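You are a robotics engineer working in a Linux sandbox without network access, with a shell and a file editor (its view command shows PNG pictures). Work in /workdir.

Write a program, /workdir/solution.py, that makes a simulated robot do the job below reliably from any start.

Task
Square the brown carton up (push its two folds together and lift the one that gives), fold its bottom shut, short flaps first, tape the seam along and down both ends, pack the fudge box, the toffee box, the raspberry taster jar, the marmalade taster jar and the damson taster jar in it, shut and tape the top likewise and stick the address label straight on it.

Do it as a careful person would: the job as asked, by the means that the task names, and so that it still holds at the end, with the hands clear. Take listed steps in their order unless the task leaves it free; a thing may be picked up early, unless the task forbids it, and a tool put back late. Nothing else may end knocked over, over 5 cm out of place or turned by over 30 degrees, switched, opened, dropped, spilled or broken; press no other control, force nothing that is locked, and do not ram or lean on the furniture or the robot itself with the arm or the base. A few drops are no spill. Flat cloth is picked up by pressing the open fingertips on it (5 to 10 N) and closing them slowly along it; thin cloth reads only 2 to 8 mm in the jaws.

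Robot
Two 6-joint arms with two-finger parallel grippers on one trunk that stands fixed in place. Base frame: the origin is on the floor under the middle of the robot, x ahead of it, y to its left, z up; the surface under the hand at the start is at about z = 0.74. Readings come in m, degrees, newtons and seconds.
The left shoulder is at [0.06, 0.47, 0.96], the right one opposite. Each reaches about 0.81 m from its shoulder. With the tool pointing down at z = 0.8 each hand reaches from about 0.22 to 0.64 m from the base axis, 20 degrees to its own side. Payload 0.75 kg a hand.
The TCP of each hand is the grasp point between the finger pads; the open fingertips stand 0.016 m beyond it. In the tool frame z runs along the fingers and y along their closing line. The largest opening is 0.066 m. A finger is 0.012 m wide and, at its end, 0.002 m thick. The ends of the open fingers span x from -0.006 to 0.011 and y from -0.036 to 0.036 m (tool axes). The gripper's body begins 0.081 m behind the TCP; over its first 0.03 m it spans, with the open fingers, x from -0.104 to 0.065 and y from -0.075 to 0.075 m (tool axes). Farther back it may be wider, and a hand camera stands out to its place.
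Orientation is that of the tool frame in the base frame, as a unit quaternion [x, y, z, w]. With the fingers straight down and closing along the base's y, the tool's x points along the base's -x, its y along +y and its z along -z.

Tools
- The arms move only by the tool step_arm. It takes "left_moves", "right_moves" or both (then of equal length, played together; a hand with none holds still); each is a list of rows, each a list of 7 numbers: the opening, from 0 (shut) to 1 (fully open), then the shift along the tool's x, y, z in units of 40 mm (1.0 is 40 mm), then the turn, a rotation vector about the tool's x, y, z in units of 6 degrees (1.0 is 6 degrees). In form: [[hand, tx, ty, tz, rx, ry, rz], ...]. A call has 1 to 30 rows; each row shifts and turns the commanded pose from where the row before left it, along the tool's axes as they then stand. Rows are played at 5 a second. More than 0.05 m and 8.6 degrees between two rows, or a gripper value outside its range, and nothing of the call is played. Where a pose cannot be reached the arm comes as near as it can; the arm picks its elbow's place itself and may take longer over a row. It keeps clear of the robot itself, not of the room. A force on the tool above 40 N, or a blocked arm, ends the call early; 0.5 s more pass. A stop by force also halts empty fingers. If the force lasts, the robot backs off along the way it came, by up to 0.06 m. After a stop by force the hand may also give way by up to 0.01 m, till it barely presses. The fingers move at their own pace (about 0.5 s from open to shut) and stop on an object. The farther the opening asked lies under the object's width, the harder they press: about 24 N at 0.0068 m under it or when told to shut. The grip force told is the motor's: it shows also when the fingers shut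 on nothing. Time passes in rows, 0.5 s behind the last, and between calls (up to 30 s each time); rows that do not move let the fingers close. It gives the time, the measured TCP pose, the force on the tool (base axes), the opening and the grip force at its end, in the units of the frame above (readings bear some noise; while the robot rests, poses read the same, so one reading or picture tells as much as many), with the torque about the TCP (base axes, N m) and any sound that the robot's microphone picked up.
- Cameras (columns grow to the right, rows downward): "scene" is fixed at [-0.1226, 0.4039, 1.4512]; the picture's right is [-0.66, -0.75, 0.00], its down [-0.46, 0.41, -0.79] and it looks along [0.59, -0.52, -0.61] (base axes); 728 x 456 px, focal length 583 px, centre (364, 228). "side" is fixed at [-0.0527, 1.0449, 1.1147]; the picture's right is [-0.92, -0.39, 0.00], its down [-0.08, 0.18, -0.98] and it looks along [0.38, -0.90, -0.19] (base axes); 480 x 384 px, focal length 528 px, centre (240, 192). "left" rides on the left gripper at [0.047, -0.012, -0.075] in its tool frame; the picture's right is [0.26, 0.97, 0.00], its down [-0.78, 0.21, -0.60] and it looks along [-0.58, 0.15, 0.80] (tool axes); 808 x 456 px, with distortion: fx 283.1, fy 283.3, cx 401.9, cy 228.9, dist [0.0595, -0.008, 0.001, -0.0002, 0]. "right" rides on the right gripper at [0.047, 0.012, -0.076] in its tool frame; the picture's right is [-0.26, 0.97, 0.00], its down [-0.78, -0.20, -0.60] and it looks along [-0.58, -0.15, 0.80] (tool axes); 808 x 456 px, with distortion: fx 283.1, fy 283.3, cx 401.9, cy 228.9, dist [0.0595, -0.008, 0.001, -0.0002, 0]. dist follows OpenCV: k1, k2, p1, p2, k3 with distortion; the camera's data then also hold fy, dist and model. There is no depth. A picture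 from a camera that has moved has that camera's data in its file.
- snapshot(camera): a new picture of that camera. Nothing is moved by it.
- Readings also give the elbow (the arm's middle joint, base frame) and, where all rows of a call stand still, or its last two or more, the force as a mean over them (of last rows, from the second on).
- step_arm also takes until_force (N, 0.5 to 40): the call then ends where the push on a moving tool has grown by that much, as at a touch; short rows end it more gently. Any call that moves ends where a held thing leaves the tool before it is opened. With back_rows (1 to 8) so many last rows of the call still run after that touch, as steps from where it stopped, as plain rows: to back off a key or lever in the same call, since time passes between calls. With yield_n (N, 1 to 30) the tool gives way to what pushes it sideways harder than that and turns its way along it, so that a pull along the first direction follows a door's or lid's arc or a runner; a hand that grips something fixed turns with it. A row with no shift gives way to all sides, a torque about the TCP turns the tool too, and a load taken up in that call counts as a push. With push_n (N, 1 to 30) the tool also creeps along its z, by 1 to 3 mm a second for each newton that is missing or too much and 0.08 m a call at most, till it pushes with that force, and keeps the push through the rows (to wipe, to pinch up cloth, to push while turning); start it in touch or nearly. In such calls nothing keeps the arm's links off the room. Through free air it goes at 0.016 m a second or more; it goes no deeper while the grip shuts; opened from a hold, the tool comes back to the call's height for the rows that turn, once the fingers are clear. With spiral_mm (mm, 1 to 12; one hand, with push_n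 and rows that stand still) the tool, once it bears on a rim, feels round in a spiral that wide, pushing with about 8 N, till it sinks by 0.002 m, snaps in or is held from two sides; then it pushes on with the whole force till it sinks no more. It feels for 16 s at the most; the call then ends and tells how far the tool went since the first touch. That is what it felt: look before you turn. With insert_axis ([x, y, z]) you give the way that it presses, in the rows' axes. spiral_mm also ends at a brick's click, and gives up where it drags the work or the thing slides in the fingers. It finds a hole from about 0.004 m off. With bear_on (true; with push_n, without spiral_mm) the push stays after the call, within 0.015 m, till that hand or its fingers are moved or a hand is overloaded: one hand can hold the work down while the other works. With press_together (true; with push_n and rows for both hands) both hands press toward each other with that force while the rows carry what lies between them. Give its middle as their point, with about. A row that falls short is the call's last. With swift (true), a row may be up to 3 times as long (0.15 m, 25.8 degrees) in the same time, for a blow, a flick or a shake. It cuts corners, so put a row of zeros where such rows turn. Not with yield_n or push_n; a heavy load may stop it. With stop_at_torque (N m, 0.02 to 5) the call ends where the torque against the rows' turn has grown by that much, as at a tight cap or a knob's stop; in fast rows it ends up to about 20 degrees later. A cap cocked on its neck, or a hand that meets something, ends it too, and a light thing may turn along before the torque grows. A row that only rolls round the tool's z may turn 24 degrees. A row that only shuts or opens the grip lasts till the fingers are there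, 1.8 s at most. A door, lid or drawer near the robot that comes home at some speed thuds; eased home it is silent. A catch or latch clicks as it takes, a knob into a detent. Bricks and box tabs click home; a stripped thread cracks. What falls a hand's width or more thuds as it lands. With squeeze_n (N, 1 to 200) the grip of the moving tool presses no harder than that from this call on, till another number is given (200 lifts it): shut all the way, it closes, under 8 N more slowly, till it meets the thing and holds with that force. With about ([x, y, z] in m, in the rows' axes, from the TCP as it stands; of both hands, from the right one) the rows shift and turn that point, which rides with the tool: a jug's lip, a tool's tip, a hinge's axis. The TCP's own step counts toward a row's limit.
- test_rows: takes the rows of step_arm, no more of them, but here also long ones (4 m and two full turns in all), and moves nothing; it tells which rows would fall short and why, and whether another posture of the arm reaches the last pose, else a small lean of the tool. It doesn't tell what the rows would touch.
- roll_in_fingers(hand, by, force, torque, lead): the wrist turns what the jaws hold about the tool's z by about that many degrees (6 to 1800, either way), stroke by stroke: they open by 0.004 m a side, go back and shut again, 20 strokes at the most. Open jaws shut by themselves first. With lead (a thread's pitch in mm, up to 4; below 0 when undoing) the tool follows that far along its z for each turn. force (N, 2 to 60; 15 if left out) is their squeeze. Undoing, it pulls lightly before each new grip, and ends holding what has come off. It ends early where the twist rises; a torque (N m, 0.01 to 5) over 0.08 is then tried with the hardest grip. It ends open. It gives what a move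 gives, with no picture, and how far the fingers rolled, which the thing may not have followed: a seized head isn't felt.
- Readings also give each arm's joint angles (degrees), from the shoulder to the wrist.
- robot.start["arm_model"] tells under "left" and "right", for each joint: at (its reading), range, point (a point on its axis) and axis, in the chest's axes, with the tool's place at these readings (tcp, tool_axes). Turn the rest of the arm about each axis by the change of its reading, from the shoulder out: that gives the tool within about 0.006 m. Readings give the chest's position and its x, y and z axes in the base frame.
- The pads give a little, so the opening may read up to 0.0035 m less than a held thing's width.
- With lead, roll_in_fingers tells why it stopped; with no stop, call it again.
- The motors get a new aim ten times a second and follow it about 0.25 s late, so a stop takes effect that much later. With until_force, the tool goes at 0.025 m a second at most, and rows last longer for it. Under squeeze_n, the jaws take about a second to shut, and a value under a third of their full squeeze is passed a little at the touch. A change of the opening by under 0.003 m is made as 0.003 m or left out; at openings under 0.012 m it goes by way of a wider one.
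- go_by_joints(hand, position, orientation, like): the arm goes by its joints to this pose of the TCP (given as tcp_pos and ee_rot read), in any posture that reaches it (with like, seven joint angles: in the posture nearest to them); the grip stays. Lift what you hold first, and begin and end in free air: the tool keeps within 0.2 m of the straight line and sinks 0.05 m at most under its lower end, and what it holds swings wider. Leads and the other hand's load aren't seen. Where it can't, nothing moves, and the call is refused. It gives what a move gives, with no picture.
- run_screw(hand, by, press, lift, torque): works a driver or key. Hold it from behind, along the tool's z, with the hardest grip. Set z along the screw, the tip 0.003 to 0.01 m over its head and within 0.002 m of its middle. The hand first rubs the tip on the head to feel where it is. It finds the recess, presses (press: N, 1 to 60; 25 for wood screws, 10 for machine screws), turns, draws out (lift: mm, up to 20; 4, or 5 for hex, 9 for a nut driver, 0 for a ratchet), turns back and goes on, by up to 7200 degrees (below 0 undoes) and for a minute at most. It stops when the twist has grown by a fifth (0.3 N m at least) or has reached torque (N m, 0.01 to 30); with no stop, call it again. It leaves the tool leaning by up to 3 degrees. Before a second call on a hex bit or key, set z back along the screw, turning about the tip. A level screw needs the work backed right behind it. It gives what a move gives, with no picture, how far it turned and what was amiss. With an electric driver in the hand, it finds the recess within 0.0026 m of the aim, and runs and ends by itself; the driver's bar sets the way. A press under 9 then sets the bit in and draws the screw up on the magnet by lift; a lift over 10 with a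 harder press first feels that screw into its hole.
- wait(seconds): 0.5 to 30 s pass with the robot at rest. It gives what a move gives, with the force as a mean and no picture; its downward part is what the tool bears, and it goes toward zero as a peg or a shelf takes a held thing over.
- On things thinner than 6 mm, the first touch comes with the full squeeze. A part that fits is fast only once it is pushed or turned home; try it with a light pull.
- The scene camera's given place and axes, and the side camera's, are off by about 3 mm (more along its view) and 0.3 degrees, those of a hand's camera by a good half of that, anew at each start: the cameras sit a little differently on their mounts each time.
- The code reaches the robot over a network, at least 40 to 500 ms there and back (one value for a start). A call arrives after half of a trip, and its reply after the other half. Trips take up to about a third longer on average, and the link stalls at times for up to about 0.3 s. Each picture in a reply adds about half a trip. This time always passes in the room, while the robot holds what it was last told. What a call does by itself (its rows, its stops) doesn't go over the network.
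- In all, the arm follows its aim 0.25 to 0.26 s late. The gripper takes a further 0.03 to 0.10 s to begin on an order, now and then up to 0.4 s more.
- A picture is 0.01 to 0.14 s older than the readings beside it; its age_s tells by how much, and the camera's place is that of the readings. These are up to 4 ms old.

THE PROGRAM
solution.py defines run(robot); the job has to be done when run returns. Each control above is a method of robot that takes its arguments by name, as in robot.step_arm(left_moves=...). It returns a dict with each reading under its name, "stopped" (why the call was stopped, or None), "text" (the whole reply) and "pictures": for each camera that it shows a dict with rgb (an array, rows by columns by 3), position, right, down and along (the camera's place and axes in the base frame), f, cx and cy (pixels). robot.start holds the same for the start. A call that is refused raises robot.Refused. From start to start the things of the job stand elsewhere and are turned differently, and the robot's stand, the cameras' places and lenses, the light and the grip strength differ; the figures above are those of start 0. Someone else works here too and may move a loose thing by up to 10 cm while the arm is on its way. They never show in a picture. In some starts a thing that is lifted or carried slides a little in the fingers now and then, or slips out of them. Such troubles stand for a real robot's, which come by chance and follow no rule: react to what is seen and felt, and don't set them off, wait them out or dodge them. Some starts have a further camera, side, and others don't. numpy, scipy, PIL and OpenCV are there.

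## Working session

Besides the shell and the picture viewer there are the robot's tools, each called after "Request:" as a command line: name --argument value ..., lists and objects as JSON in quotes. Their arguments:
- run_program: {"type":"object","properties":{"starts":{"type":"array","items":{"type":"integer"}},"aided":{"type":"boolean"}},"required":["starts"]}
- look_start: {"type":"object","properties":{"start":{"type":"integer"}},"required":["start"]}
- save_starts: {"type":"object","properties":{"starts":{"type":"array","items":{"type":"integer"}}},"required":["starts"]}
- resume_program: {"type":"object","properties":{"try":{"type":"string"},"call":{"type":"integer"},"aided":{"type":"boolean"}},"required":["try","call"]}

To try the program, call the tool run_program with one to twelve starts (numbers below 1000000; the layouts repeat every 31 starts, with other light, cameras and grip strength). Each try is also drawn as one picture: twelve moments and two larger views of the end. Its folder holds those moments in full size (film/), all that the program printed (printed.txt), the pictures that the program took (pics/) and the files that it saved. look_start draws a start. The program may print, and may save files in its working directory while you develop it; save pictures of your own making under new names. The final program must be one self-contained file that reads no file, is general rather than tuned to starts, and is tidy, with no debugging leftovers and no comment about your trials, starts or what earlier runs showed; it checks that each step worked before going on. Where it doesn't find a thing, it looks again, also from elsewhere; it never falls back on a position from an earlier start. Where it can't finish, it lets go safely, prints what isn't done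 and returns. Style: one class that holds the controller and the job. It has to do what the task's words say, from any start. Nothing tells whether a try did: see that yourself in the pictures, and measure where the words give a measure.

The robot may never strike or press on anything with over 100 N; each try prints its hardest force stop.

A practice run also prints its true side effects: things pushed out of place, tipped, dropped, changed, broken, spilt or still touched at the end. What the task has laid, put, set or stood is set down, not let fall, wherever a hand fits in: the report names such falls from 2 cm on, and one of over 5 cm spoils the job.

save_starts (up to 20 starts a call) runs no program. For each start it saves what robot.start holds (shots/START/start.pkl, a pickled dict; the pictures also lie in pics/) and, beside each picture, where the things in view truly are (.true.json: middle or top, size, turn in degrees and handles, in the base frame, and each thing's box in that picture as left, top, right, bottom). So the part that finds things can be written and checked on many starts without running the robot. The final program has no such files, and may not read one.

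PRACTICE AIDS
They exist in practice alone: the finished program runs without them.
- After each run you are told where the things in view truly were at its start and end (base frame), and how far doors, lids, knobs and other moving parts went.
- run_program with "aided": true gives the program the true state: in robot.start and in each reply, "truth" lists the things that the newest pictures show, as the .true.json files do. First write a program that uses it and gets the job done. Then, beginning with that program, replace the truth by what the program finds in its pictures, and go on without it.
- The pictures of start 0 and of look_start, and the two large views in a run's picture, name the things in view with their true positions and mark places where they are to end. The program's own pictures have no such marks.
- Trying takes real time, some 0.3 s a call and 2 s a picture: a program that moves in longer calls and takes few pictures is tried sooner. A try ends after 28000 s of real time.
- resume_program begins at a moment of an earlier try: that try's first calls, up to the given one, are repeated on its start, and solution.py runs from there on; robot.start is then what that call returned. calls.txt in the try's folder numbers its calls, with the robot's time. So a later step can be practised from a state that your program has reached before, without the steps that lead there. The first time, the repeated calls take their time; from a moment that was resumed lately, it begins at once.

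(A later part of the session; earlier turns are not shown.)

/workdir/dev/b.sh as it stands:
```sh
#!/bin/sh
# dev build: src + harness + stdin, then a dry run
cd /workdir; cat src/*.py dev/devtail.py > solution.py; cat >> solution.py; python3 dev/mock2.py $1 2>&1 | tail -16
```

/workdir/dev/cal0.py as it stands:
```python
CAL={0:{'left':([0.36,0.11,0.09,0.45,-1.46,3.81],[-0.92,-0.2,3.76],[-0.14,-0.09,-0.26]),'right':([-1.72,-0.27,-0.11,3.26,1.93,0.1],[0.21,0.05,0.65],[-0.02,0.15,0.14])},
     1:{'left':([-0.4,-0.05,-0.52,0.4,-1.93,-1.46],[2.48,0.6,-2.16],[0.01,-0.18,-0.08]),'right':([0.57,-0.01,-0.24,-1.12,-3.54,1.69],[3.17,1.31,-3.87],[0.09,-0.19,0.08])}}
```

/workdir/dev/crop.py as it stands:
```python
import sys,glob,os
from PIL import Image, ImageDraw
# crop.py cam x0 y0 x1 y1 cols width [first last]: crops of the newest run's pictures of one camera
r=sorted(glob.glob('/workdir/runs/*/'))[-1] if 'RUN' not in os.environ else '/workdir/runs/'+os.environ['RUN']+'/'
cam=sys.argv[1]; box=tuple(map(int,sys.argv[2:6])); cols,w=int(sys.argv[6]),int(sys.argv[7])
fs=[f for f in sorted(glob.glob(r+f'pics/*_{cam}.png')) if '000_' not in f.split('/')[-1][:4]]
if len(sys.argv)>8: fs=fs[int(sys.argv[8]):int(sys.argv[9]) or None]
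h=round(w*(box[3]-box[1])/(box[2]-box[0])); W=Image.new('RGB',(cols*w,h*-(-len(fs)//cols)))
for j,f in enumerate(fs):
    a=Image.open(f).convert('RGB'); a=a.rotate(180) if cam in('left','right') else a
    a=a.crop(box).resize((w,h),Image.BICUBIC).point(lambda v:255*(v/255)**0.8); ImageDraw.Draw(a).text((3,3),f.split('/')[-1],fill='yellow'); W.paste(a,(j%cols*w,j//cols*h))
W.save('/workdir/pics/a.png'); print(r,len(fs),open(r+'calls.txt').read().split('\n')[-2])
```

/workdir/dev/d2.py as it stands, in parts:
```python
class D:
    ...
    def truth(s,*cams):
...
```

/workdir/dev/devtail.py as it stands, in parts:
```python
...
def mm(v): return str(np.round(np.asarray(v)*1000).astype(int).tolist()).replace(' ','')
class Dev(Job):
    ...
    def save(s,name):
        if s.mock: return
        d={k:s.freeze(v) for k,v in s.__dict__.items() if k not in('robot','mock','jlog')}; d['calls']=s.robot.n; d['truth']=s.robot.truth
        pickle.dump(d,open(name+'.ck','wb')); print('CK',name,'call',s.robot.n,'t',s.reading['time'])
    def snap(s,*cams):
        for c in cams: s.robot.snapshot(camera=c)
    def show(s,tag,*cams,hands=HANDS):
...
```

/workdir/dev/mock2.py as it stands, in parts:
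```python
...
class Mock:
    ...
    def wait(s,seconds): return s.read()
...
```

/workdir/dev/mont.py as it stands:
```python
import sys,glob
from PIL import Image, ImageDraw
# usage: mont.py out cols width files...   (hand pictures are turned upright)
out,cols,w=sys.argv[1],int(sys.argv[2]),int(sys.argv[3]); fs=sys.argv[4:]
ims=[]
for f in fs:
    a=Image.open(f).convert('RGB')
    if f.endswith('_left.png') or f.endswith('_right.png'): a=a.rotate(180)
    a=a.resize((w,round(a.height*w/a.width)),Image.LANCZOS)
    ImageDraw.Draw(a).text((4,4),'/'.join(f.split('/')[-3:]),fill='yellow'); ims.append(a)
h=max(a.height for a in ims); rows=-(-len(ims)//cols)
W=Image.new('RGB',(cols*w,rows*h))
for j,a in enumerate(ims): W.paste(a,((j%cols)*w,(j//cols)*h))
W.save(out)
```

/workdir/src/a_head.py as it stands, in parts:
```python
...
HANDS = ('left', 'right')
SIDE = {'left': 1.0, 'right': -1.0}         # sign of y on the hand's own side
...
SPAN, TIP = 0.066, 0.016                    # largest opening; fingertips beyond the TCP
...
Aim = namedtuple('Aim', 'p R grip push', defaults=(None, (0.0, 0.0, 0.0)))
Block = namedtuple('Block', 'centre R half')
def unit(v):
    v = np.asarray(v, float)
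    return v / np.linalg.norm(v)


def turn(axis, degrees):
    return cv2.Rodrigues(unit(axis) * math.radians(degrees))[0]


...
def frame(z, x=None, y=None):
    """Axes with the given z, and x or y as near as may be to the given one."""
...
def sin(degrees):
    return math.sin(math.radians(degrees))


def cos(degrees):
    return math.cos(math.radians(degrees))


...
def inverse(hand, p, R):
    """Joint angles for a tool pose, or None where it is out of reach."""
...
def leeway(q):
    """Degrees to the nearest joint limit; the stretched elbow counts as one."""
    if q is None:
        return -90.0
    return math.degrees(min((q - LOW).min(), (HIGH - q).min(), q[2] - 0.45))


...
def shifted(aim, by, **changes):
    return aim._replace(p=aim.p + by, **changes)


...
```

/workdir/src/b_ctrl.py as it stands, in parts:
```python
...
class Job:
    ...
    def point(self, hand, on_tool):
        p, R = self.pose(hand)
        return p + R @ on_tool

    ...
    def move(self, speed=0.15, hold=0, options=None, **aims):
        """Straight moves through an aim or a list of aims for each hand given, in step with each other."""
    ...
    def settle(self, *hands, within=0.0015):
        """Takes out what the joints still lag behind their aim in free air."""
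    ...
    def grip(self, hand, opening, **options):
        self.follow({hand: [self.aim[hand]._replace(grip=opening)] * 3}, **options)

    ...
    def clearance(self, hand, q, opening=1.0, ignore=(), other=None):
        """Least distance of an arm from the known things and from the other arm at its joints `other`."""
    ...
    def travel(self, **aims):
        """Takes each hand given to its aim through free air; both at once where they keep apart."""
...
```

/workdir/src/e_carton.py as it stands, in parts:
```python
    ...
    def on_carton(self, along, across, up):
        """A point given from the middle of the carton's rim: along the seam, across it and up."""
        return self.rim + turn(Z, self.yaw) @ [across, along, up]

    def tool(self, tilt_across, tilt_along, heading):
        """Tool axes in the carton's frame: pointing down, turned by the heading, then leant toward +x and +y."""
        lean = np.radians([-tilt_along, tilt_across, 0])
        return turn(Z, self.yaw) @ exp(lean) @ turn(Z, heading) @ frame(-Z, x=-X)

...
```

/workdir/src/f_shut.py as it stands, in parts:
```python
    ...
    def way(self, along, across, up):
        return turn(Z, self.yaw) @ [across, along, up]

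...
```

View /workdir/pics/a.png

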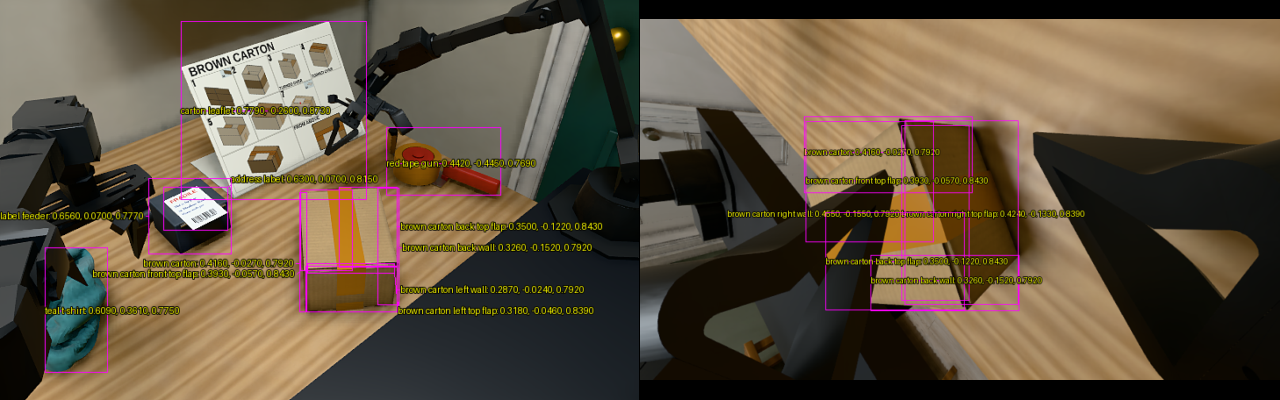

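```bash
cd /workdir; cat > dev/view.py <<'E'
def view_aim(j,h,target,dist,look):
    look=unit(look); cam=np.array([0.047,-0.012*SIDE[h],-0.075]); al=np.array([-0.58,0.15*SIDE[h],0.80]); best=None
    al=turn(Y,-22)@al
    for roll in range(0,360,15):
        R=turn(look,roll)@frame(look,x=X+0.01*Y)@frame(al,x=X).T; a=Aim(np.array(target)-look*dist-R@cam,R,1.0); q=inverse(h,a.p,a.R); v=leeway(q)
        if v>0: v=min(v,j.clearance(h,q)*1000)
        if best is None or v>best[0]: best=(v,a)
    print('DBG view',h,best[0]); return best[1]
E
cat > /tmp/x.py <<'E'
def run(robot):
    j=Dev(robot,ck='059_start0/gun_back'); j.blocks['feeder']=Block(np.array([0.65,0.07,0.777]),np.eye(3),np.array([0.075,0.055,0.04]))
    j.blocks['gun']=Block(np.array([0.442,-0.445,0.769]),turn(Z,10),np.array([0.153,0.063,0.029]))
    j.travel(right=view_aim(j,'right',[0.78,-0.22,0.86],0.2,[1,0.1,-0.6])); j.snap('right')
    j.travel(right=view_aim(j,'right',[0.58,0.07,0.82],0.22,[0.25,1,-0.45])); j.snap('right')
    def pinch(grip,t=30,back=0,up=0):
        R=frame([cos(t),0,-sin(t)],x=-Y); return Aim(np.array([0.59-back,0.07,0.815+up])-R@[0.003,0,TIP],R,grip)
    print('DBG',np.degrees(inverse('left',*pinch(0)[:2])))
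    j.travel(left=pinch(0.5,back=0.04,up=0.01)); j.settle('left'); j.move(0.05,left=pinch(0.5)); j.settle('left'); j.show('at','right','left'); j.save('at')
    j.grip('left',0); j.show('shut','right')
    for b,u in ((0.01,0.01),(0.03,0.03),(0.06,0.06),(0.09,0.1)):
        j.move(0.04,left=pinch(0,back=b,up=u)); j.show('lift','right','scene'); print(j.robot.truth['address label'],j.robot.sounds)
    j.snap('left'); j.save('lifted')
E
cat dev/view.py /tmp/x.py | dev/b.sh 0 | head -30
```

```text
mock ok 38 s
DBG view right 13.710953392141192
DBG view right 11.002040371531198
DBG [  49.1573   53.3119   70.807   -81.6419   41.4669 -161.0487]
MOCK: limit left call 4 [  44.   39.   91.  -88.   31. -174.]
```

```bash
cd /workdir; sed -i 's/-sin(t)\],x=-Y)/-sin(t)],x=Y)/' /tmp/x.py; cat dev/view.py /tmp/x.py | dev/b.sh 0 | head -30
```

```text
mock ok 31 s
DBG view right 13.710953392141192
DBG view right 11.002040371531198
DBG [ 49.582   54.1433  69.052  -80.4448  41.96    17.663 ]
```

Request:
resume_program --try "059_start0" --call 589 --aided true

```text
start 0: the program ran to its end; ended at 1045 s after 27 calls; force stops 0; side effects: parcel label is still touched; picture: runs/060_start0/film.png
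truly, at the start (base frame, m): brown carton middle [0.42, -0.065, 0.742], turned -90.0 degrees; fudge box middle [0.609, -0.219, 0.754], turned -16.0 degrees; brown carton inside top [0.375, -0.065, 0.818], turned -90.0 degrees; toffee box middle [0.613, -0.3, 0.757], turned 19.0 degrees; raspberry taster jar middle [0.332, 0.106, 0.761], turned 81.0 degrees; marmalade taster jar middle [0.483, 0.091, 0.761], turned -70.0 degrees; damson taster jar middle [0.345, 0.172, 0.761], turned -23.0 degrees; address label middle [0.63, 0.07, 0.815], turned -90.0 degrees; brown carton back bottom flap middle [0.331, -0.215, 0.751], turned to 0.0 degrees (shut 90.0, open 0.0); brown carton back wall middle [0.42, -0.215, 0.751], turned to 178.0 degrees (shut 90.0, open 0.0); brown carton left bottom flap middle [0.335, -0.035, 0.748], turned to 0.0 degrees (shut 90.0, open 0.0); brown carton back top flap middle [0.509, -0.215, 0.751], turned to 0.0 degrees (shut 90.0, open 0.0); brown carton front bottom flap middle [0.331, -0.065, 0.742], turned to 0.0 degrees (shut 90.0, open 0.0); brown carton left wall middle [0.42, -0.035, 0.748], turned to 2.0 degrees (shut 90.0, open 0.0); brown carton front top flap middle [0.509, -0.065, 0.742], turned to 0.0 degrees (shut 90.0, open 0.0); brown carton left top flap middle [0.505, -0.035, 0.748], turned to 0.0 degrees (shut 90.0, open 0.0)
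truly, at the end (base frame, m): brown carton middle [0.416, -0.027, 0.792], turned -38.0 degrees; address label middle [0.527, 0.069, 0.884], turned -90.0 degrees; brown carton right wall middle [0.455, -0.155, 0.792], turned to 87.7 degrees (shut 90.0, open 0.0); brown carton front top flap middle [0.393, -0.057, 0.843], turned to 90.3 degrees (shut 90.0, open 0.0); label feeder middle [0.656, 0.07, 0.777], turned -90.0 degrees; brown carton front bottom flap middle [0.393, -0.057, 0.742], turned to 90.0 degrees (shut 90.0, open 0.0); brown carton left top flap middle [0.318, -0.046, 0.839], turned to 90.0 degrees (shut 90.0, open 0.0); brown carton back top flap middle [0.35, -0.122, 0.843], turned to 90.2 degrees (shut 90.0, open 0.0); brown carton left wall middle [0.287, -0.024, 0.792], turned to 87.7 degrees (shut 90.0, open 0.0); brown carton back wall middle [0.326, -0.152, 0.792], turned to 92.3 degrees (shut 90.0, open 0.0); carton leaflet middle [0.779, -0.26, 0.873], turned -90.0 degrees; teal t-shirt middle [0.609, 0.361, 0.775], its own corners (two of the hem, then the upper outer ends) [[0.634, 0.301, 0.741], [0.586, 0.351, 0.741], [0.62, 0.467, 0.741], [0.648, 0.385, 0.741]], the middle of its top edge [0.631, 0.377, 0.817], 17% lying open; red tape gun middle [0.446, -0.445, 0.769], turned 10.0 degrees
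truly, parts that move: brown carton back bottom flap turns from 90 (shut) to 0 (open) degrees: 0 at the start, 0 to 0 on the way, 0 at the end; brown carton back wall turns from 90 (shut) to 0 (open) degrees: 178 at the start, 92.2 to 178 on the way, 92.3 at the end; brown carton left bottom flap turns from 90 (shut) to 0 (open) degrees: 0 at the start, 0 to 0 on the way, 0 at the end; brown carton back top flap turns from 90 (shut) to 0 (open) degrees: 0 at the start, 0 to 90.3 on the way, 90.2 at the end; brown carton front bottom flap turns from 90 (shut) to 0 (open) degrees: 0 at the start, 0 to 90 on the way, 90 at the end; brown carton left wall turns from 90 (shut) to 0 (open) degrees: 2 at the start, 2 to 87.8 on the way, 87.7 at the end; brown carton front top flap turns from 90 (shut) to 0 (open) degrees: 0 at the start, 0 to 90.3 on the way, 90.3 at the end; brown carton left top flap turns from 90 (shut) to 0 (open) degrees: 0 at the start, 0 to 90 on the way, 90 at the end
DBG view right 13.710953392141192
DBG view right 11.002040371531198
DBG [ 49.582   54.1433  69.052  -80.4448  41.96    17.663 ]
at l[590,66,816] b[0,1,-1] F[-9,10,5] w32.9 r[573,-73,822] b[3,3,11] F[11,12,-4] | bt=90 fb=90 ft=90 lt=90 w=87.7 rt=90 w=87.7 c[416,-27,792] y-38 t90 g[446,-445,769] y10 t0
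CK at call 601 t 1033.4
shut l[594,66,824] b[-4,1,-9] F[-9,8,9] r[573,-73,822] b[3,3,11] F[10,11,-3] | bt=90 fb=90 ft=90 lt=90 w=87.7 w=87.7 c[416,-27,792] y-38 t90 g[446,-445,769] y10 t0
lift l[583,69,825] b[-3,-2,0] F[10,-11,-5] r[573,-73,824] b[3,3,10] F[9,10,-3] | bt=90 fb=90 ft=90 lt=90 w=87.7 w=87.7 c[416,-27,792] y-38 t90 g[446,-445,769] y10 t0
{'name': 'address label', 'centre': [0.618, 0.073, 0.833], 'size': [0.076, 0.114, 0.0], 'yaw': -89.0, 'tilt': 29, 'foot_top_z': [0.815, 0.85]} ..........
lift l[560,68,837] b[0,-1,8] F[10,-11,-8] r[574,-73,824] b[3,3,10] F[8,9,-3] | bt=90 fb=90 ft=90 lt=90 w=87.7 w=87.7 c[416,-27,792] y-38 t90 g[446,-445,769] y10 t0
{'name': 'address label', 'centre': [0.598, 0.071, 0.831], 'size': [0.076, 0.114, 0.0], 'yaw': -90.0, 'tilt': 15, 'foot_top_z': [0.815, 0.847]} ...........
lift l[529,66,871] b[1,1,4] F[9,-11,-7] r[574,-73,825] b[3,3,9] F[8,7,-3] | bt=90 fb=90 ft=90 lt=90 w=87.7 w=87.7 c[416,-27,792] y-38 t90 g[446,-445,769] y10 t0
{'name': 'address label', 'centre': [0.561, 0.069, 0.847], 'size': [0.076, 0.114, 0.0], 'yaw': -89.0, 'tilt': 36, 'foot_top_z': [0.815, 0.879]} ............
lift l[499,67,911] b[1,0,4] F[8,-12,-6] r[574,-73,825] b[3,3,9] F[7,8,-3] | bt=90 fb=90 ft=90 lt=90 w=87.7 w=87.7 c[416,-27,792] y-38 t90 g[446,-445,769] y10 t0
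{'name': 'address label', 'centre': [0.527, 0.069, 0.884], 'size': [0.076, 0.114, 0.0], 'yaw': -90.0, 'tilt': 43, 'foot_top_z': [0.847, 0.92]} .............
CK lifted call 616 t 1044.0
```

```bash
cd /workdir; ls runs/060_start0/pics/*.png; p=runs/060_start0/pics; fs=$(ls $p/*_right.png); set -- $fs; python3 dev/mont.py pics/a.png 3 520 $1 $3 $4 $5 $7 $8 $(ls $p/*_left.png) $(ls $p/*_scene.png | tail -1)
```

```text
runs/060_start0/pics/660_scene.png
runs/060_start0/pics/662_right.png
runs/060_start0/pics/664_right.png
runs/060_start0/pics/671_right.png
runs/060_start0/pics/672_left.png
runs/060_start0/pics/674_right.png
runs/060_start0/pics/676_right.png
runs/060_start0/pics/677_scene.png
runs/060_start0/pics/679_right.png
runs/060_start0/pics/680_scene.png
runs/060_start0/pics/682_right.png
runs/060_start0/pics/683_scene.png
runs/060_start0/pics/685_right.png
runs/060_start0/pics/686_scene.png
runs/060_start0/pics/687_left.png
```

View /workdir/pics/a.png

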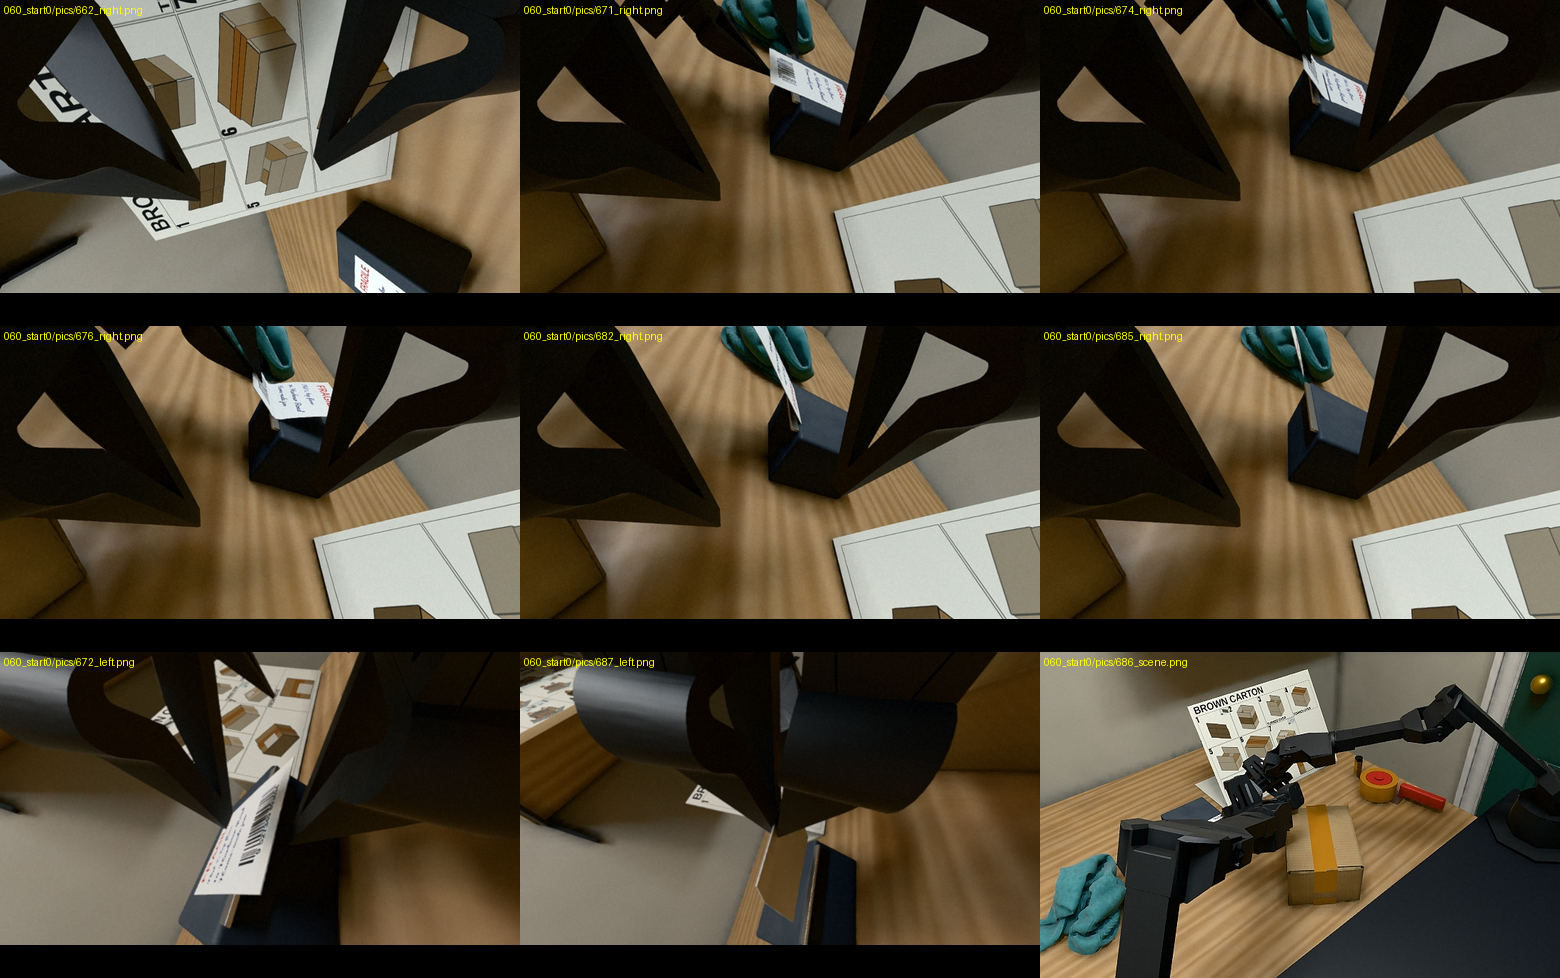

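```bash
cd /workdir; python3 dev/crop.py right 330 0 570 240 3 420 1 4; cp pics/a.png pics/b.png; cat dev/vw.py | head -40; python3 - <<'E'
from PIL import Image
a=Image.open('/workdir/pics/b.png'); b=Image.open('/workdir/runs/060_start0/pics/672_left.png').rotate(180).crop((260,130,520,390)).resize((420,420),Image.BICUBIC).point(lambda v:255*(v/255)**0.6)
a=a.point(lambda v:255*(v/255)**0.7)
W=Image.new('RGB',(1680,420)); W.paste(a,(0,0)); W.paste(b,(1260,0)); W.save('/workdir/pics/a.png')
E
```

```text
/workdir/runs/060_start0/ 3 616 1044.7 s snapshot
import sys; sys.path.insert(0,'/workdir/dev')
from kin import *
from cal0 import CAL
import pickle
from truecam import proj, ortho
np.set_printoptions(suppress=True,precision=4,linewidth=200)
def mount(start,h):
    s=pickle.load(open(f'/workdir/shots/{start}/start.pkl','rb')); q=np.radians(np.delete(s['arm_model'][h]['at'],2)); p,R=fk(h,q); cam=s['pictures'][h]
    return R.T@(cam['position']-p),R.T@ortho(cam)
def loadcam(path,start=0,flip=False):
    cam=json.load(open(path+'.json')); cam['img']=cv2.imread(path+'.png'); h=path.split('_')[-1]
    R=ortho(cam); c=np.array(cam['position'])
    if h in SIDE:
        cm,Rm=mount(start,h); Rt=R@Rm.T; p=c-Rt@cm; q=ik(h,p,Rt,all=True)[int(flip)]
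        off,dm,dr=CAL[start][h]; p,Rt=fk(h,q+np.radians(off)); c=p+Rt@(cm+np.array(dm)/1000); R=Rt@rv(np.radians(dr))@Rm
        cam['tool']=(p,Rt)
    cam['R'],cam['c']=R,c
    return cam
def plane_view(cam,O,U,V,ur,vr,res=0.0004,grid=0.01,gamma=0.7):
    O,U,V=map(np.array,(O,U,V))
    u=np.arange(ur[0],ur[1],res); v=np.arange(vr[1],vr[0],-res)
    P=O+u[None,:,None]*U+v[:,None,None]*V
    m=proj(cam,P,cam['R'],cam['c']).astype(np.float32)
    im=cv2.remap(cam['img'],m[...,0],m[...,1],cv2.INTER_CUBIC); im=(255*(im/255.)**gamma).astype(np.uint8)
    if grid:
        for a in np.arange(np.ceil(ur[0]/grid),ur[1]/grid):
            for b in np.arange(np.ceil(vr[0]/grid),vr[1]/grid):
                x,y=int(round((a*grid-ur[0])/res)),int(round((vr[1]-b*grid)/res))
                cv2.circle(im,(x,y),2 if a%5==0 and b%5==0 else 1,(255,255,0),-1)
                if a%5==0 and b%5==0: cv2.putText(im,f'{a*grid*1000:.0f},{b*grid*1000:.0f}',(x+3,y-3),0,0.35,(255,255,0))
    return im
def ray(cam,uv):
    K=np.array([[cam['f'],0,cam['cx']],[0,cam.get('fy',cam['f']),cam['cy']],[0,0,1]])
    xy=cv2.undistortPoints(np.array([[uv]],float),K,np.array(cam.get('dist',[0,0,0,0,0.]),float))[0,0]
    return cam['R']@np.r_[xy,1]
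def onz(cam,uv,z):
    d=ray(cam,uv); return cam['c']+d*(z-cam['c'][2])/d[2]
```

View /workdir/pics/a.png

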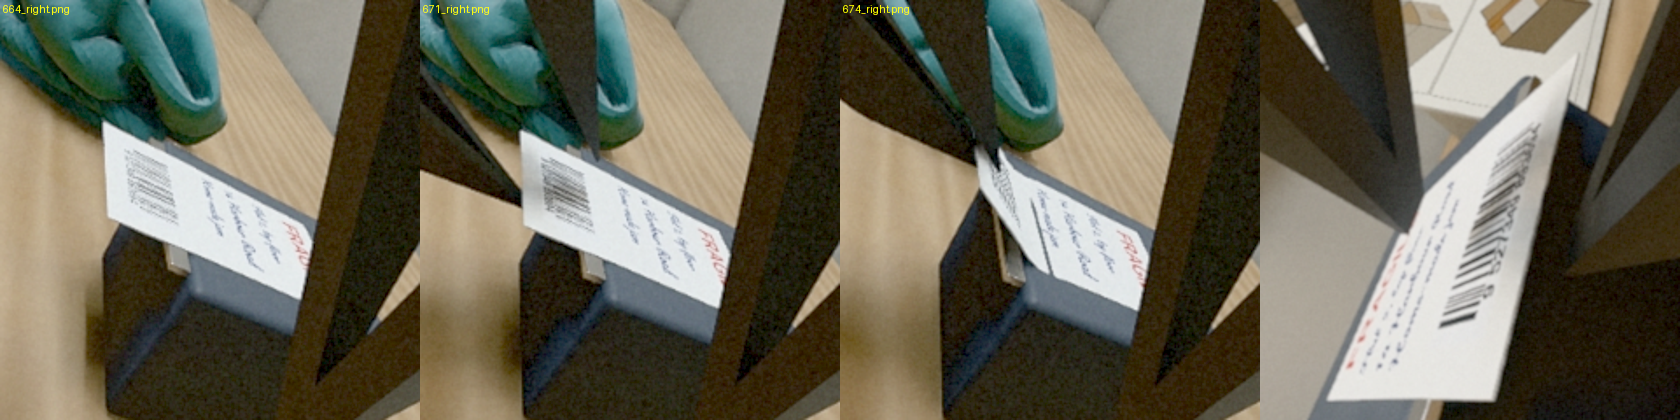

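```bash
cd /workdir
cat > /tmp/x.py <<'E'
def run(robot):
    j=Dev(robot,ck='060_start0/lifted'); j.blocks['carton']=Block(j.rim-Z*0.05,turn(Z,j.yaw),np.array([0.08,0.11,0.052]))
    c=0.036; t=30; d=0.017
    def held(along,up,grip=0.0,back=0):
        R=turn(Z,j.yaw)@frame([0,-cos(t),-sin(t)],x=X); return Aim(j.on_carton(along,c,0.002+up)-R@[0.003,0,TIP+d+back],R,grip)
    def arc(a): return held(-0.057+0.076*cos(a),0.076*sin(a)+0.001)
    def press(along,up,f=0,grip=0.7):
        R=j.tool(0,-15,90); return Aim(j.on_carton(along,c,0.002+up)-R@[0.003,0,TIP],R,grip,-Z*f)
    def rep(tag,*cams):
        j.show(tag,*cams,hands=HANDS); L=j.robot.truth['address label']; print('   label',mm(turn(Z,j.yaw).T@(np.array(L['centre'])-j.rim)),{k:v for k,v in L.items() if k not in('box','name','centre','size')},j.robot.sounds.replace('.','')); j.robot.sounds=''
    j.travel(right=view_aim(j,'right',[0.78,-0.3,0.84],0.27,[1,0.0,-0.7])); j.snap('right')
    j.travel(right=view_aim(j,'right',j.on_carton(0,c,0.0),0.24,j.way(0.3,-1,-0.7)))
    j.move(left=shifted(j.aim['left'],Z*0.04)); j.travel(left=shifted(arc(47),Z*0.03)); j.settle('left'); rep('over','right')
    j.move(0.04,left=arc(47)); rep('47','right')
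    j.move(0.04,left=[arc(35),arc(24)]); rep('24','right')
    j.move(0.04,left=[arc(12),arc(0)]); j.settle('left'); rep('0','right'); j.save('laid')
    j.travel(right=press(-0.038,0.04)); j.move(0.05,hold=2,right=[press(-0.038,0),press(-0.038,0,8)]); rep('p3','scene')
    j.move(0.05,hold=2,right=[press(-0.038,0),press(-0.038,0.015),press(-0.005,0.015),press(-0.005,0),press(-0.005,0,8)]); rep('p2','scene')
    j.move(hold=2,left=held(0.019,0.001,0.25)); rep('open','scene','left')
    j.move(0.03,left=shifted(j.aim['left'],j.way(0.02,0,0))); rep('back1','scene','left')
    j.move(0.03,left=shifted(j.aim['left'],j.way(0.04,0,0.005))); rep('back2','scene','left')
    j.move(0.05,hold=2,right=[press(-0.005,0),press(-0.005,0.03),press(0.04,0.03),press(0.04,0),press(0.04,0,8)]); rep('p1','scene','left')
    j.move(0.08,right=[press(0.04,0),press(0.04,0.08)]); j.robot.wait(seconds=5); rep('end','scene','left','right')
E
cat dev/view.py /tmp/x.py | dev/b.sh 0 | head -30
```

```text
DBG view right 29.901469580877613
DBG view right -90.0
Traceback (most recent call last):
  File "/workdir/dev/mock2.py", line 34, in <module>
    with contextlib.redirect_stdout(buf): G['run'](m)
                                          ~~~~~~~~^^^
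  File "/workdir/solution.py", line 919, in run
    j.travel(right=view_aim(j,'right',j.on_carton(0,c,0.0),0.24,j.way(0.3,-1,-0.7)))
    ~~~~~~~~^^^^^^^^^^^^^^^^^^^^^^^^^^^^^^^^^^^^^^^^^^^^^^^^^^^^^^^^^^^^^^^^^^^^^^^^
  File "/workdir/solution.py", line 353, in travel
    there = {h: self.solve(h, a) for h, a in aims.items()}
                ~~~~~~~~~~^^^^^^
  File "/workdir/solution.py", line 218, in solve
    raise RuntimeError(f'the {hand} hand cannot reach {np.round(aim.p, 3)}')
RuntimeError: the right hand cannot reach [ 0.528 -0.008  0.918]
```

```bash
cd /workdir; sed -i 's/j.way(0.3,-1,-0.7)/j.way(0.3,1,-0.7)/' /tmp/x.py; cat dev/view.py /tmp/x.py | dev/b.sh 0 | head -30
```

```text
mock ok 52 s
DBG view right 29.901469580877613
DBG view right 45.003036354144115
```

Request:
resume_program --try "060_start0" --call 616 --aided true

```text
start 0: the program ran to its end; ended at 1108 s after 40 calls; force stops 0; side effects: none; picture: runs/061_start0/film.png
truly, at the start (base frame, m): brown carton middle [0.42, -0.065, 0.742], turned -90.0 degrees; fudge box middle [0.609, -0.219, 0.754], turned -16.0 degrees; brown carton inside top [0.375, -0.065, 0.818], turned -90.0 degrees; toffee box middle [0.613, -0.3, 0.757], turned 19.0 degrees; raspberry taster jar middle [0.332, 0.106, 0.761], turned 81.0 degrees; marmalade taster jar middle [0.483, 0.091, 0.761], turned -70.0 degrees; damson taster jar middle [0.345, 0.172, 0.761], turned -23.0 degrees; address label middle [0.63, 0.07, 0.815], turned -90.0 degrees; brown carton back bottom flap middle [0.331, -0.215, 0.751], turned to 0.0 degrees (shut 90.0, open 0.0); brown carton back wall middle [0.42, -0.215, 0.751], turned to 178.0 degrees (shut 90.0, open 0.0); brown carton left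 bottom flap middle [0.335, -0.035, 0.748], turned to 0.0 degrees (shut 90.0, open 0.0); brown carton back top flap middle [0.509, -0.215, 0.751], turned to 0.0 degrees (shut 90.0, open 0.0); brown carton front bottom flap middle [0.331, -0.065, 0.742], turned to 0.0 degrees (shut 90.0, open 0.0); brown carton left wall middle [0.42, -0.035, 0.748], turned to 2.0 degrees (shut 90.0, open 0.0); brown carton front top flap middle [0.509, -0.065, 0.742], turned to 0.0 degrees (shut 90.0, open 0.0); brown carton left top flap middle [0.505, -0.035, 0.748], turned to 0.0 degrees (shut 90.0, open 0.0)
truly, at the end (base frame, m): brown carton middle [0.417, -0.028, 0.792], turned -38.0 degrees; raspberry taster jar middle [0.402, -0.063, 0.764], turned -24.0 degrees; address label middle [0.394, -0.063, 0.845], turned -126.0 degrees; brown carton left top flap middle [0.318, -0.046, 0.839], turned to 90.0 degrees (shut 90.0, open 0.0); brown carton left wall middle [0.287, -0.024, 0.792], turned to 87.7 degrees (shut 90.0, open 0.0); brown carton front top flap middle [0.393, -0.058, 0.843], turned to 90.3 degrees (shut 90.0, open 0.0); brown carton back top flap middle [0.35, -0.122, 0.843], turned to 90.1 degrees (shut 90.0, open 0.0); brown carton front bottom flap middle [0.393, -0.058, 0.742], turned to 90.0 degrees (shut 90.0, open 0.0); brown carton back wall middle [0.326, -0.152, 0.792], turned to 92.3 degrees (shut 90.0, open 0.0); brown carton right bottom flap middle [0.425, -0.133, 0.745], turned to 89.7 degrees (shut 90.0, open 0.0); label feeder middle [0.656, 0.07, 0.777], turned -90.0 degrees; red tape gun middle [0.446, -0.445, 0.769], turned 10.0 degrees
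truly, parts that move: brown carton back bottom flap turns from 90 (shut) to 0 (open) degrees: 0 at the start, 0 to 0 on the way, 0 at the end; brown carton back wall turns from 90 (shut) to 0 (open) degrees: 178 at the start, 92.3 to 178 on the way, 92.3 at the end; brown carton left bottom flap turns from 90 (shut) to 0 (open) degrees: 0 at the start, 0 to 89.7 on the way, 89.7 at the end; brown carton back top flap turns from 90 (shut) to 0 (open) degrees: 0 at the start, 0 to 90.2 on the way, 90.1 at the end; brown carton front bottom flap turns from 90 (shut) to 0 (open) degrees: 0 at the start, 0 to 90 on the way, 90 at the end; brown carton left wall turns from 90 (shut) to 0 (open) degrees: 2 at the start, 2 to 87.7 on the way, 87.7 at the end; brown carton front top flap turns from 90 (shut) to 0 (open) degrees: 0 at the start, 0 to 90.3 on the way, 90.3 at the end; brown carton left top flap turns from 90 (shut) to 0 (open) degrees: 0 at the start, 0 to 90 on the way, 90 at the end
0 w=87.7 c[416,-27,792] y-38 t90 g[446,-445,769] y10 t0
   label [36,-17,39] {'yaw': -126.0, 'tilt': 44, 'foot_top_z': [0.845, 0.918]} 
24 l[370,-45,888] b[-1,-2,-2] F[1,-1,4] r[360,-212,888] b[1,1,1] F[4,6,-2] | bt=90 fb=90 ft=90 lt=90 w=87.7 rt=90 w=87.7 c[416,-27,792] y-38 t90 g[446,-445,769] y10 t0
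   label [36,-7,26] {'yaw': -126.0, 'tilt': 26, 'foot_top_z': [0.844, 0.894]} 
0 l[364,-44,856] b[0,1,-2] F[-1,2,6] r[360,-212,889] b[0,1,0] F[4,5,-2] | bt=90 fb=90 ft=90 lt=90 w=87.7 rt=90 w=87.7 c[417,-28,792] y-38 t90 g[446,-445,769] y10 t0
   label [34,-4,11] {'yaw': -126.0, 'tilt': 0, 'foot_top_z': [0.845, 0.863]} 
CK laid call 634 t 1074.6
p3 l[365,-44,857] b[0,1,-2] F[1,-1,6] r[422,-84,848] b[-2,1,-2] F[0,1,20] w44.8 | bt=90 fb=90 ft=90 lt=90 w=87.7 rt=90 w=87.7 c[417,-28,792] y-38 t90 g[446,-445,769] y10 t0
   label [35,-5,11] {'yaw': -126.0, 'tilt': 0, 'foot_top_z': [0.845, 0.863]} 
p2 l[365,-43,857] b[0,1,-2] F[1,0,6] r[395,-64,848] b[-1,1,-2] F[-7,-5,18] w44.4 | bt=90 fb=90 ft=90 lt=90 w=87.7 rt=90 w=87.7 c[417,-28,792] y-38 t90 g[446,-445,769] y10 t0
   label [35,-5,11] {'yaw': -126.0, 'tilt': 0, 'foot_top_z': [0.845, 0.863]} 
open l[365,-43,854] b[-1,1,0] F[1,-2,6] w15.5 r[395,-63,848] b[0,1,-2] F[-6,-4,18] w44.8 | bt=90 fb=90 ft=90 lb=90 lt=90 w=87.7 rt=90 w=87.7 c[417,-28,792] y-38 t90 g[446,-445,769] y10 t0
   label [35,-3,6] {'yaw': -126.0, 'tilt': 0, 'foot_top_z': [0.845, 0.854]} 
back1 l[352,-31,855] b[-4,1,0] F[5,-11,-5] w15.5 r[395,-63,848] b[0,1,-2] F[-6,-4,18] w44.8 | bt=90 fb=90 ft=90 lb=90 lt=90 w=87.7 rt=90 w=87.7 c[417,-28,792] y-38 t90 g[446,-445,769] y10 t0
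   label [35,-2,2] {'yaw': -126.0, 'tilt': 0, 'foot_top_z': [0.845, 0.845]} 
back2 l[318,-5,855] b[-1,0,5] F[4,-10,-7] w16.3 r[395,-63,848] b[0,1,-2] F[-5,-4,20] w44.8 | bt=90 fb=90 ft=90 lb=90 lt=90 w=87.7 rb=90 rt=90 w=87.7 c[417,-28,792] y-38 t90 g[446,-445,769] y10 t0
   label [35,-2,2] {'yaw': -126.0, 'tilt': 0, 'foot_top_z': [0.845, 0.845]} 
p1 l[317,-4,855] b[0,-1,4] F[3,-8,-6] w16.3 r[361,-36,847] b[-2,1,-1] F[-5,-5,19] w44.8 | bt=90 fb=90 ft=90 lb=90 lt=90 w=87.7 rb=90 rt=90 w=87.7 c[417,-28,792] y-38 t90 g[446,-445,769] y10 t0
   label [35,-2,2] {'yaw': -126.0, 'tilt': 0, 'foot_top_z': [0.845, 0.845]} 
end l[318,-4,856] b[-1,-1,3] F[2,-7,-6] w16.3 r[360,-34,919] b[-1,0,7] F[2,3,-5] w45.9 | bt=90 fb=90 ft=90 lb=90 lt=90 w=87.7 rb=90 rt=90 w=87.7 c[417,-28,792] y-38 t90 g[446,-445,769] y10 t0
   label [35,-2,2] {'yaw': -126.0, 'tilt': 0, 'foot_top_z': [0.845, 0.845]}
```

```bash
cd /workdir; p=runs/061_start0/pics; set -- $(ls $p/*_right.png); python3 - $1 $5 $(ls $p/*_scene.png | tail -1) $6 <<'E'
import sys
from PIL import Image
W=Image.new('RGB',(1616,912))
for k,f in enumerate(sys.argv[1:]):
    a=Image.open(f).convert('RGB'); a=a.rotate(180) if 'right' in f else a
    W.paste(a,(k%2*808,k//2*456))
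W.save('/workdir/pics/a.png')
E
```

```text
(no output)
```

View /workdir/pics/a.png

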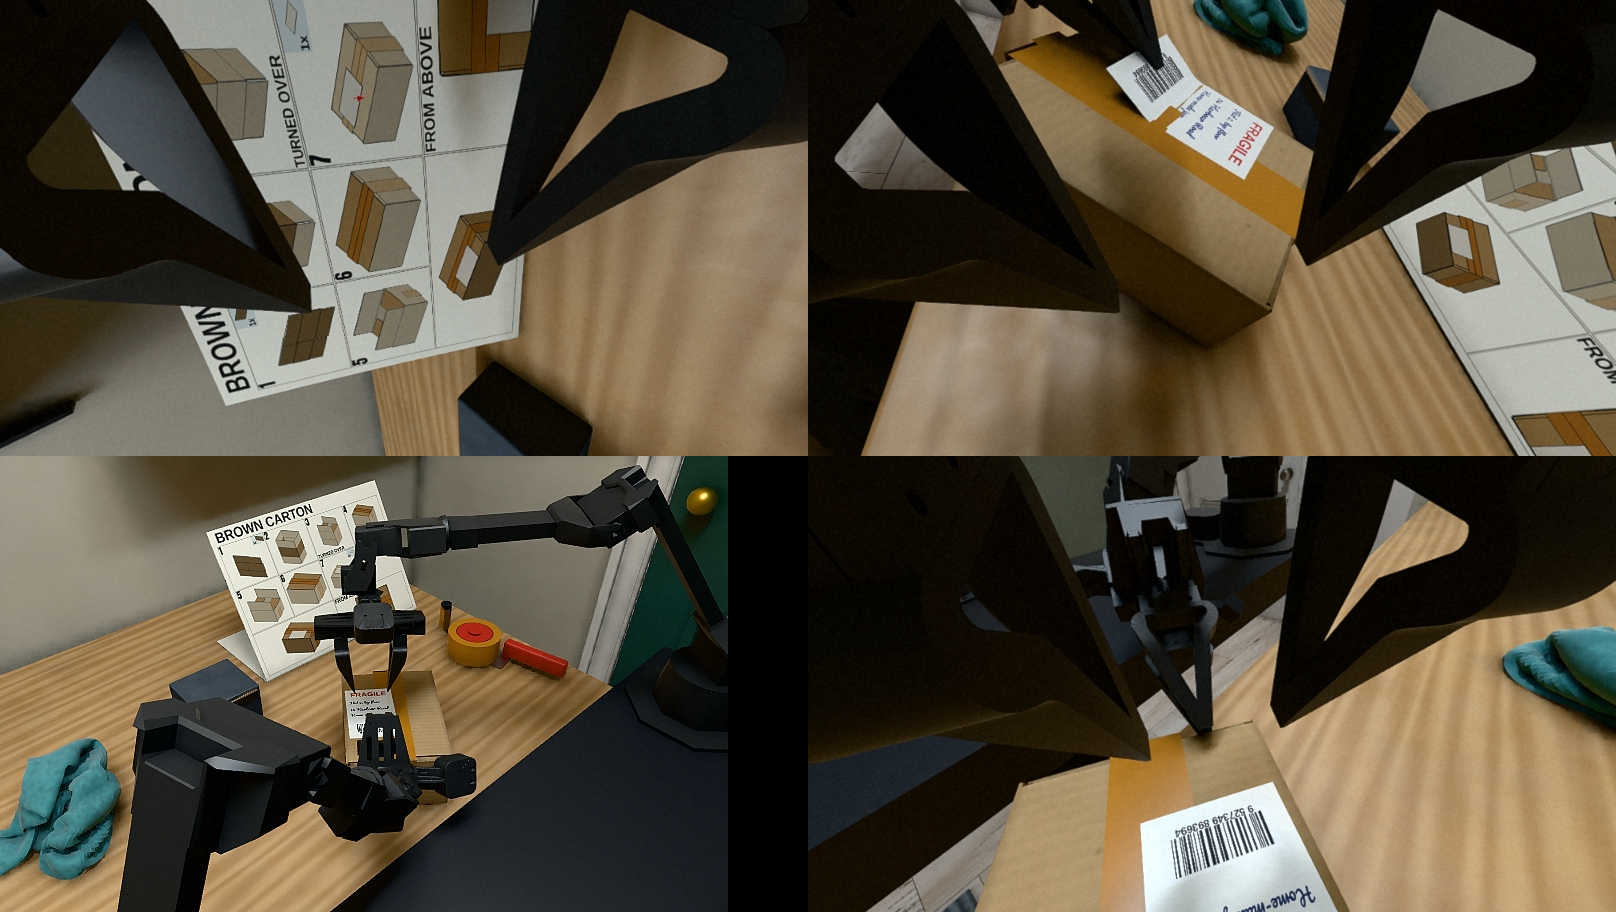

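```bash
cd /workdir; cp /tmp/x.py dev/label_exp.py
cat dev/ba3.py dev/cal0.py; python3 dev/mont.py pics/a.png 4 480 $(for i in 1 2 3 4 6 8 12 13 15 20 24 25; do ls shots/$i/pics/*scene.png; done)
```

```text
import sys; sys.path.insert(0,'dev')
from kin import *
import pickle
from scipy.optimize import least_squares
np.set_printoptions(suppress=True,precision=2,linewidth=220)
def gtorque(h,q):
    p,R,P,A=fk(h,q,True)
    ms=[(0.8,(P[0]+P[2])/2,2),(0.7,(P[2]+P[3])/2,3),(0.95,p-R[:,2]*0.11,6)]
    return np.array([sum(m*np.cross(c-P[j],[0,0,-9.81])@A[j] for m,c,k in ms if j<k) for j in range(6)])
def load(run):
    V,R,C,X=pickle.load(open(f'runs/{run}/ba.pkl','rb'))
    for v,r,c in zip(V,R,C):
        v['Rb'],v['cb']=r,c
        if v['h']=='scene': continue
        h=v['h']; l=v['last']; q=np.radians(np.delete(l[h+'_joint angles'],2)); v['q']=q
        v['p'],v['Rt']=fk(h,q); v['Rm']=v['Rt'].T@v['R']; v['cm']=v['Rt'].T@(v['c']-v['p']); v['tau']=gtorque(h,q)
        v['qc']=ik(h,*v['cmd'],q)
    return V,X
def fit(V,terms):
    def model(x,v):
        k=0 if v['h']=='left' else 1
        y=x[7+24*k:31+24*k]
        dq=y[:6]+y[12:18]*v['tau']*('k' in terms)+y[18:24]*np.tanh(v['tau']/0.05)*('b' in terms)
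        p,Rt=fk(v['h'],v['q']+dq)
        return p+Rt@(v['cm']+y[6:9]*('m' in terms)),Rt@rv(y[9:12]*('m' in terms))@v['Rm']
    def res(x):
        G=rv(x[3:6]); o=[]; c0=np.array([.45,-.1,.9])
        for v in V:
            cb=c0+(1+x[6])*G@(v['cb']-c0)+x[:3]; Rb=G@v['Rb']
            if v['h']=='scene': o+=[(cb-v['c'])/0.008,lg(Rb@v['R'].T)/0.008]; continue
            c,R=model(x,v); o+=[(cb-c)/0.001,v['Rt'].T@lg(Rb@R.T)/0.003]
        return np.r_[np.concatenate(o),x[7:]/np.tile([.05]*6+[.002]*3+[.02]*3+[.05]*12,2)]
    r=least_squares(res,np.zeros(55),loss='soft_l1',x_scale=0.01)
    e=r.fun[:6*len(V)].reshape(-1,6)
    print(terms,'gauge',r.x[:3]*1000,np.degrees(r.x[3:6]),r.x[6],'scene',e[-1,:3]*8,np.degrees(e[-1,3:]*.008))
    for k,h in enumerate(SIDE):
        y=r.x[7+24*k:31+24*k]; E=e[[v['h']==h for v in V]]
        print(' ',h,'off',np.degrees(y[:6]),'mount',y[6:9]*1000,np.degrees(y[9:12]),'\n      k',np.degrees(y[12:18]),'b',np.degrees(y[18:]),'rms',E[:,:3].std(0),np.degrees(E[:,3:].std(0)*.003))
    return r,e
if __name__=='__main__':
  for run in sys.argv[1:]:
    V,X=load(run)
    for t in ('','m','mk','mkb'): fit(V,t)
CAL={0:{'left':([0.36,0.11,0.09,0.45,-1.46,3.81],[-0.92,-0.2,3.76],[-0.14,-0.09,-0.26]),'right':([-1.72,-0.27,-0.11,3.26,1.93,0.1],[0.21,0.05,0.65],[-0.02,0.15,0.14])},
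     1:{'left':([-0.4,-0.05,-0.52,0.4,-1.93,-1.46],[2.48,0.6,-2.16],[0.01,-0.18,-0.08]),'right':([0.57,-0.01,-0.24,-1.12,-3.54,1.69],[3.17,1.31,-3.87],[0.09,-0.19,0.08])}}
```

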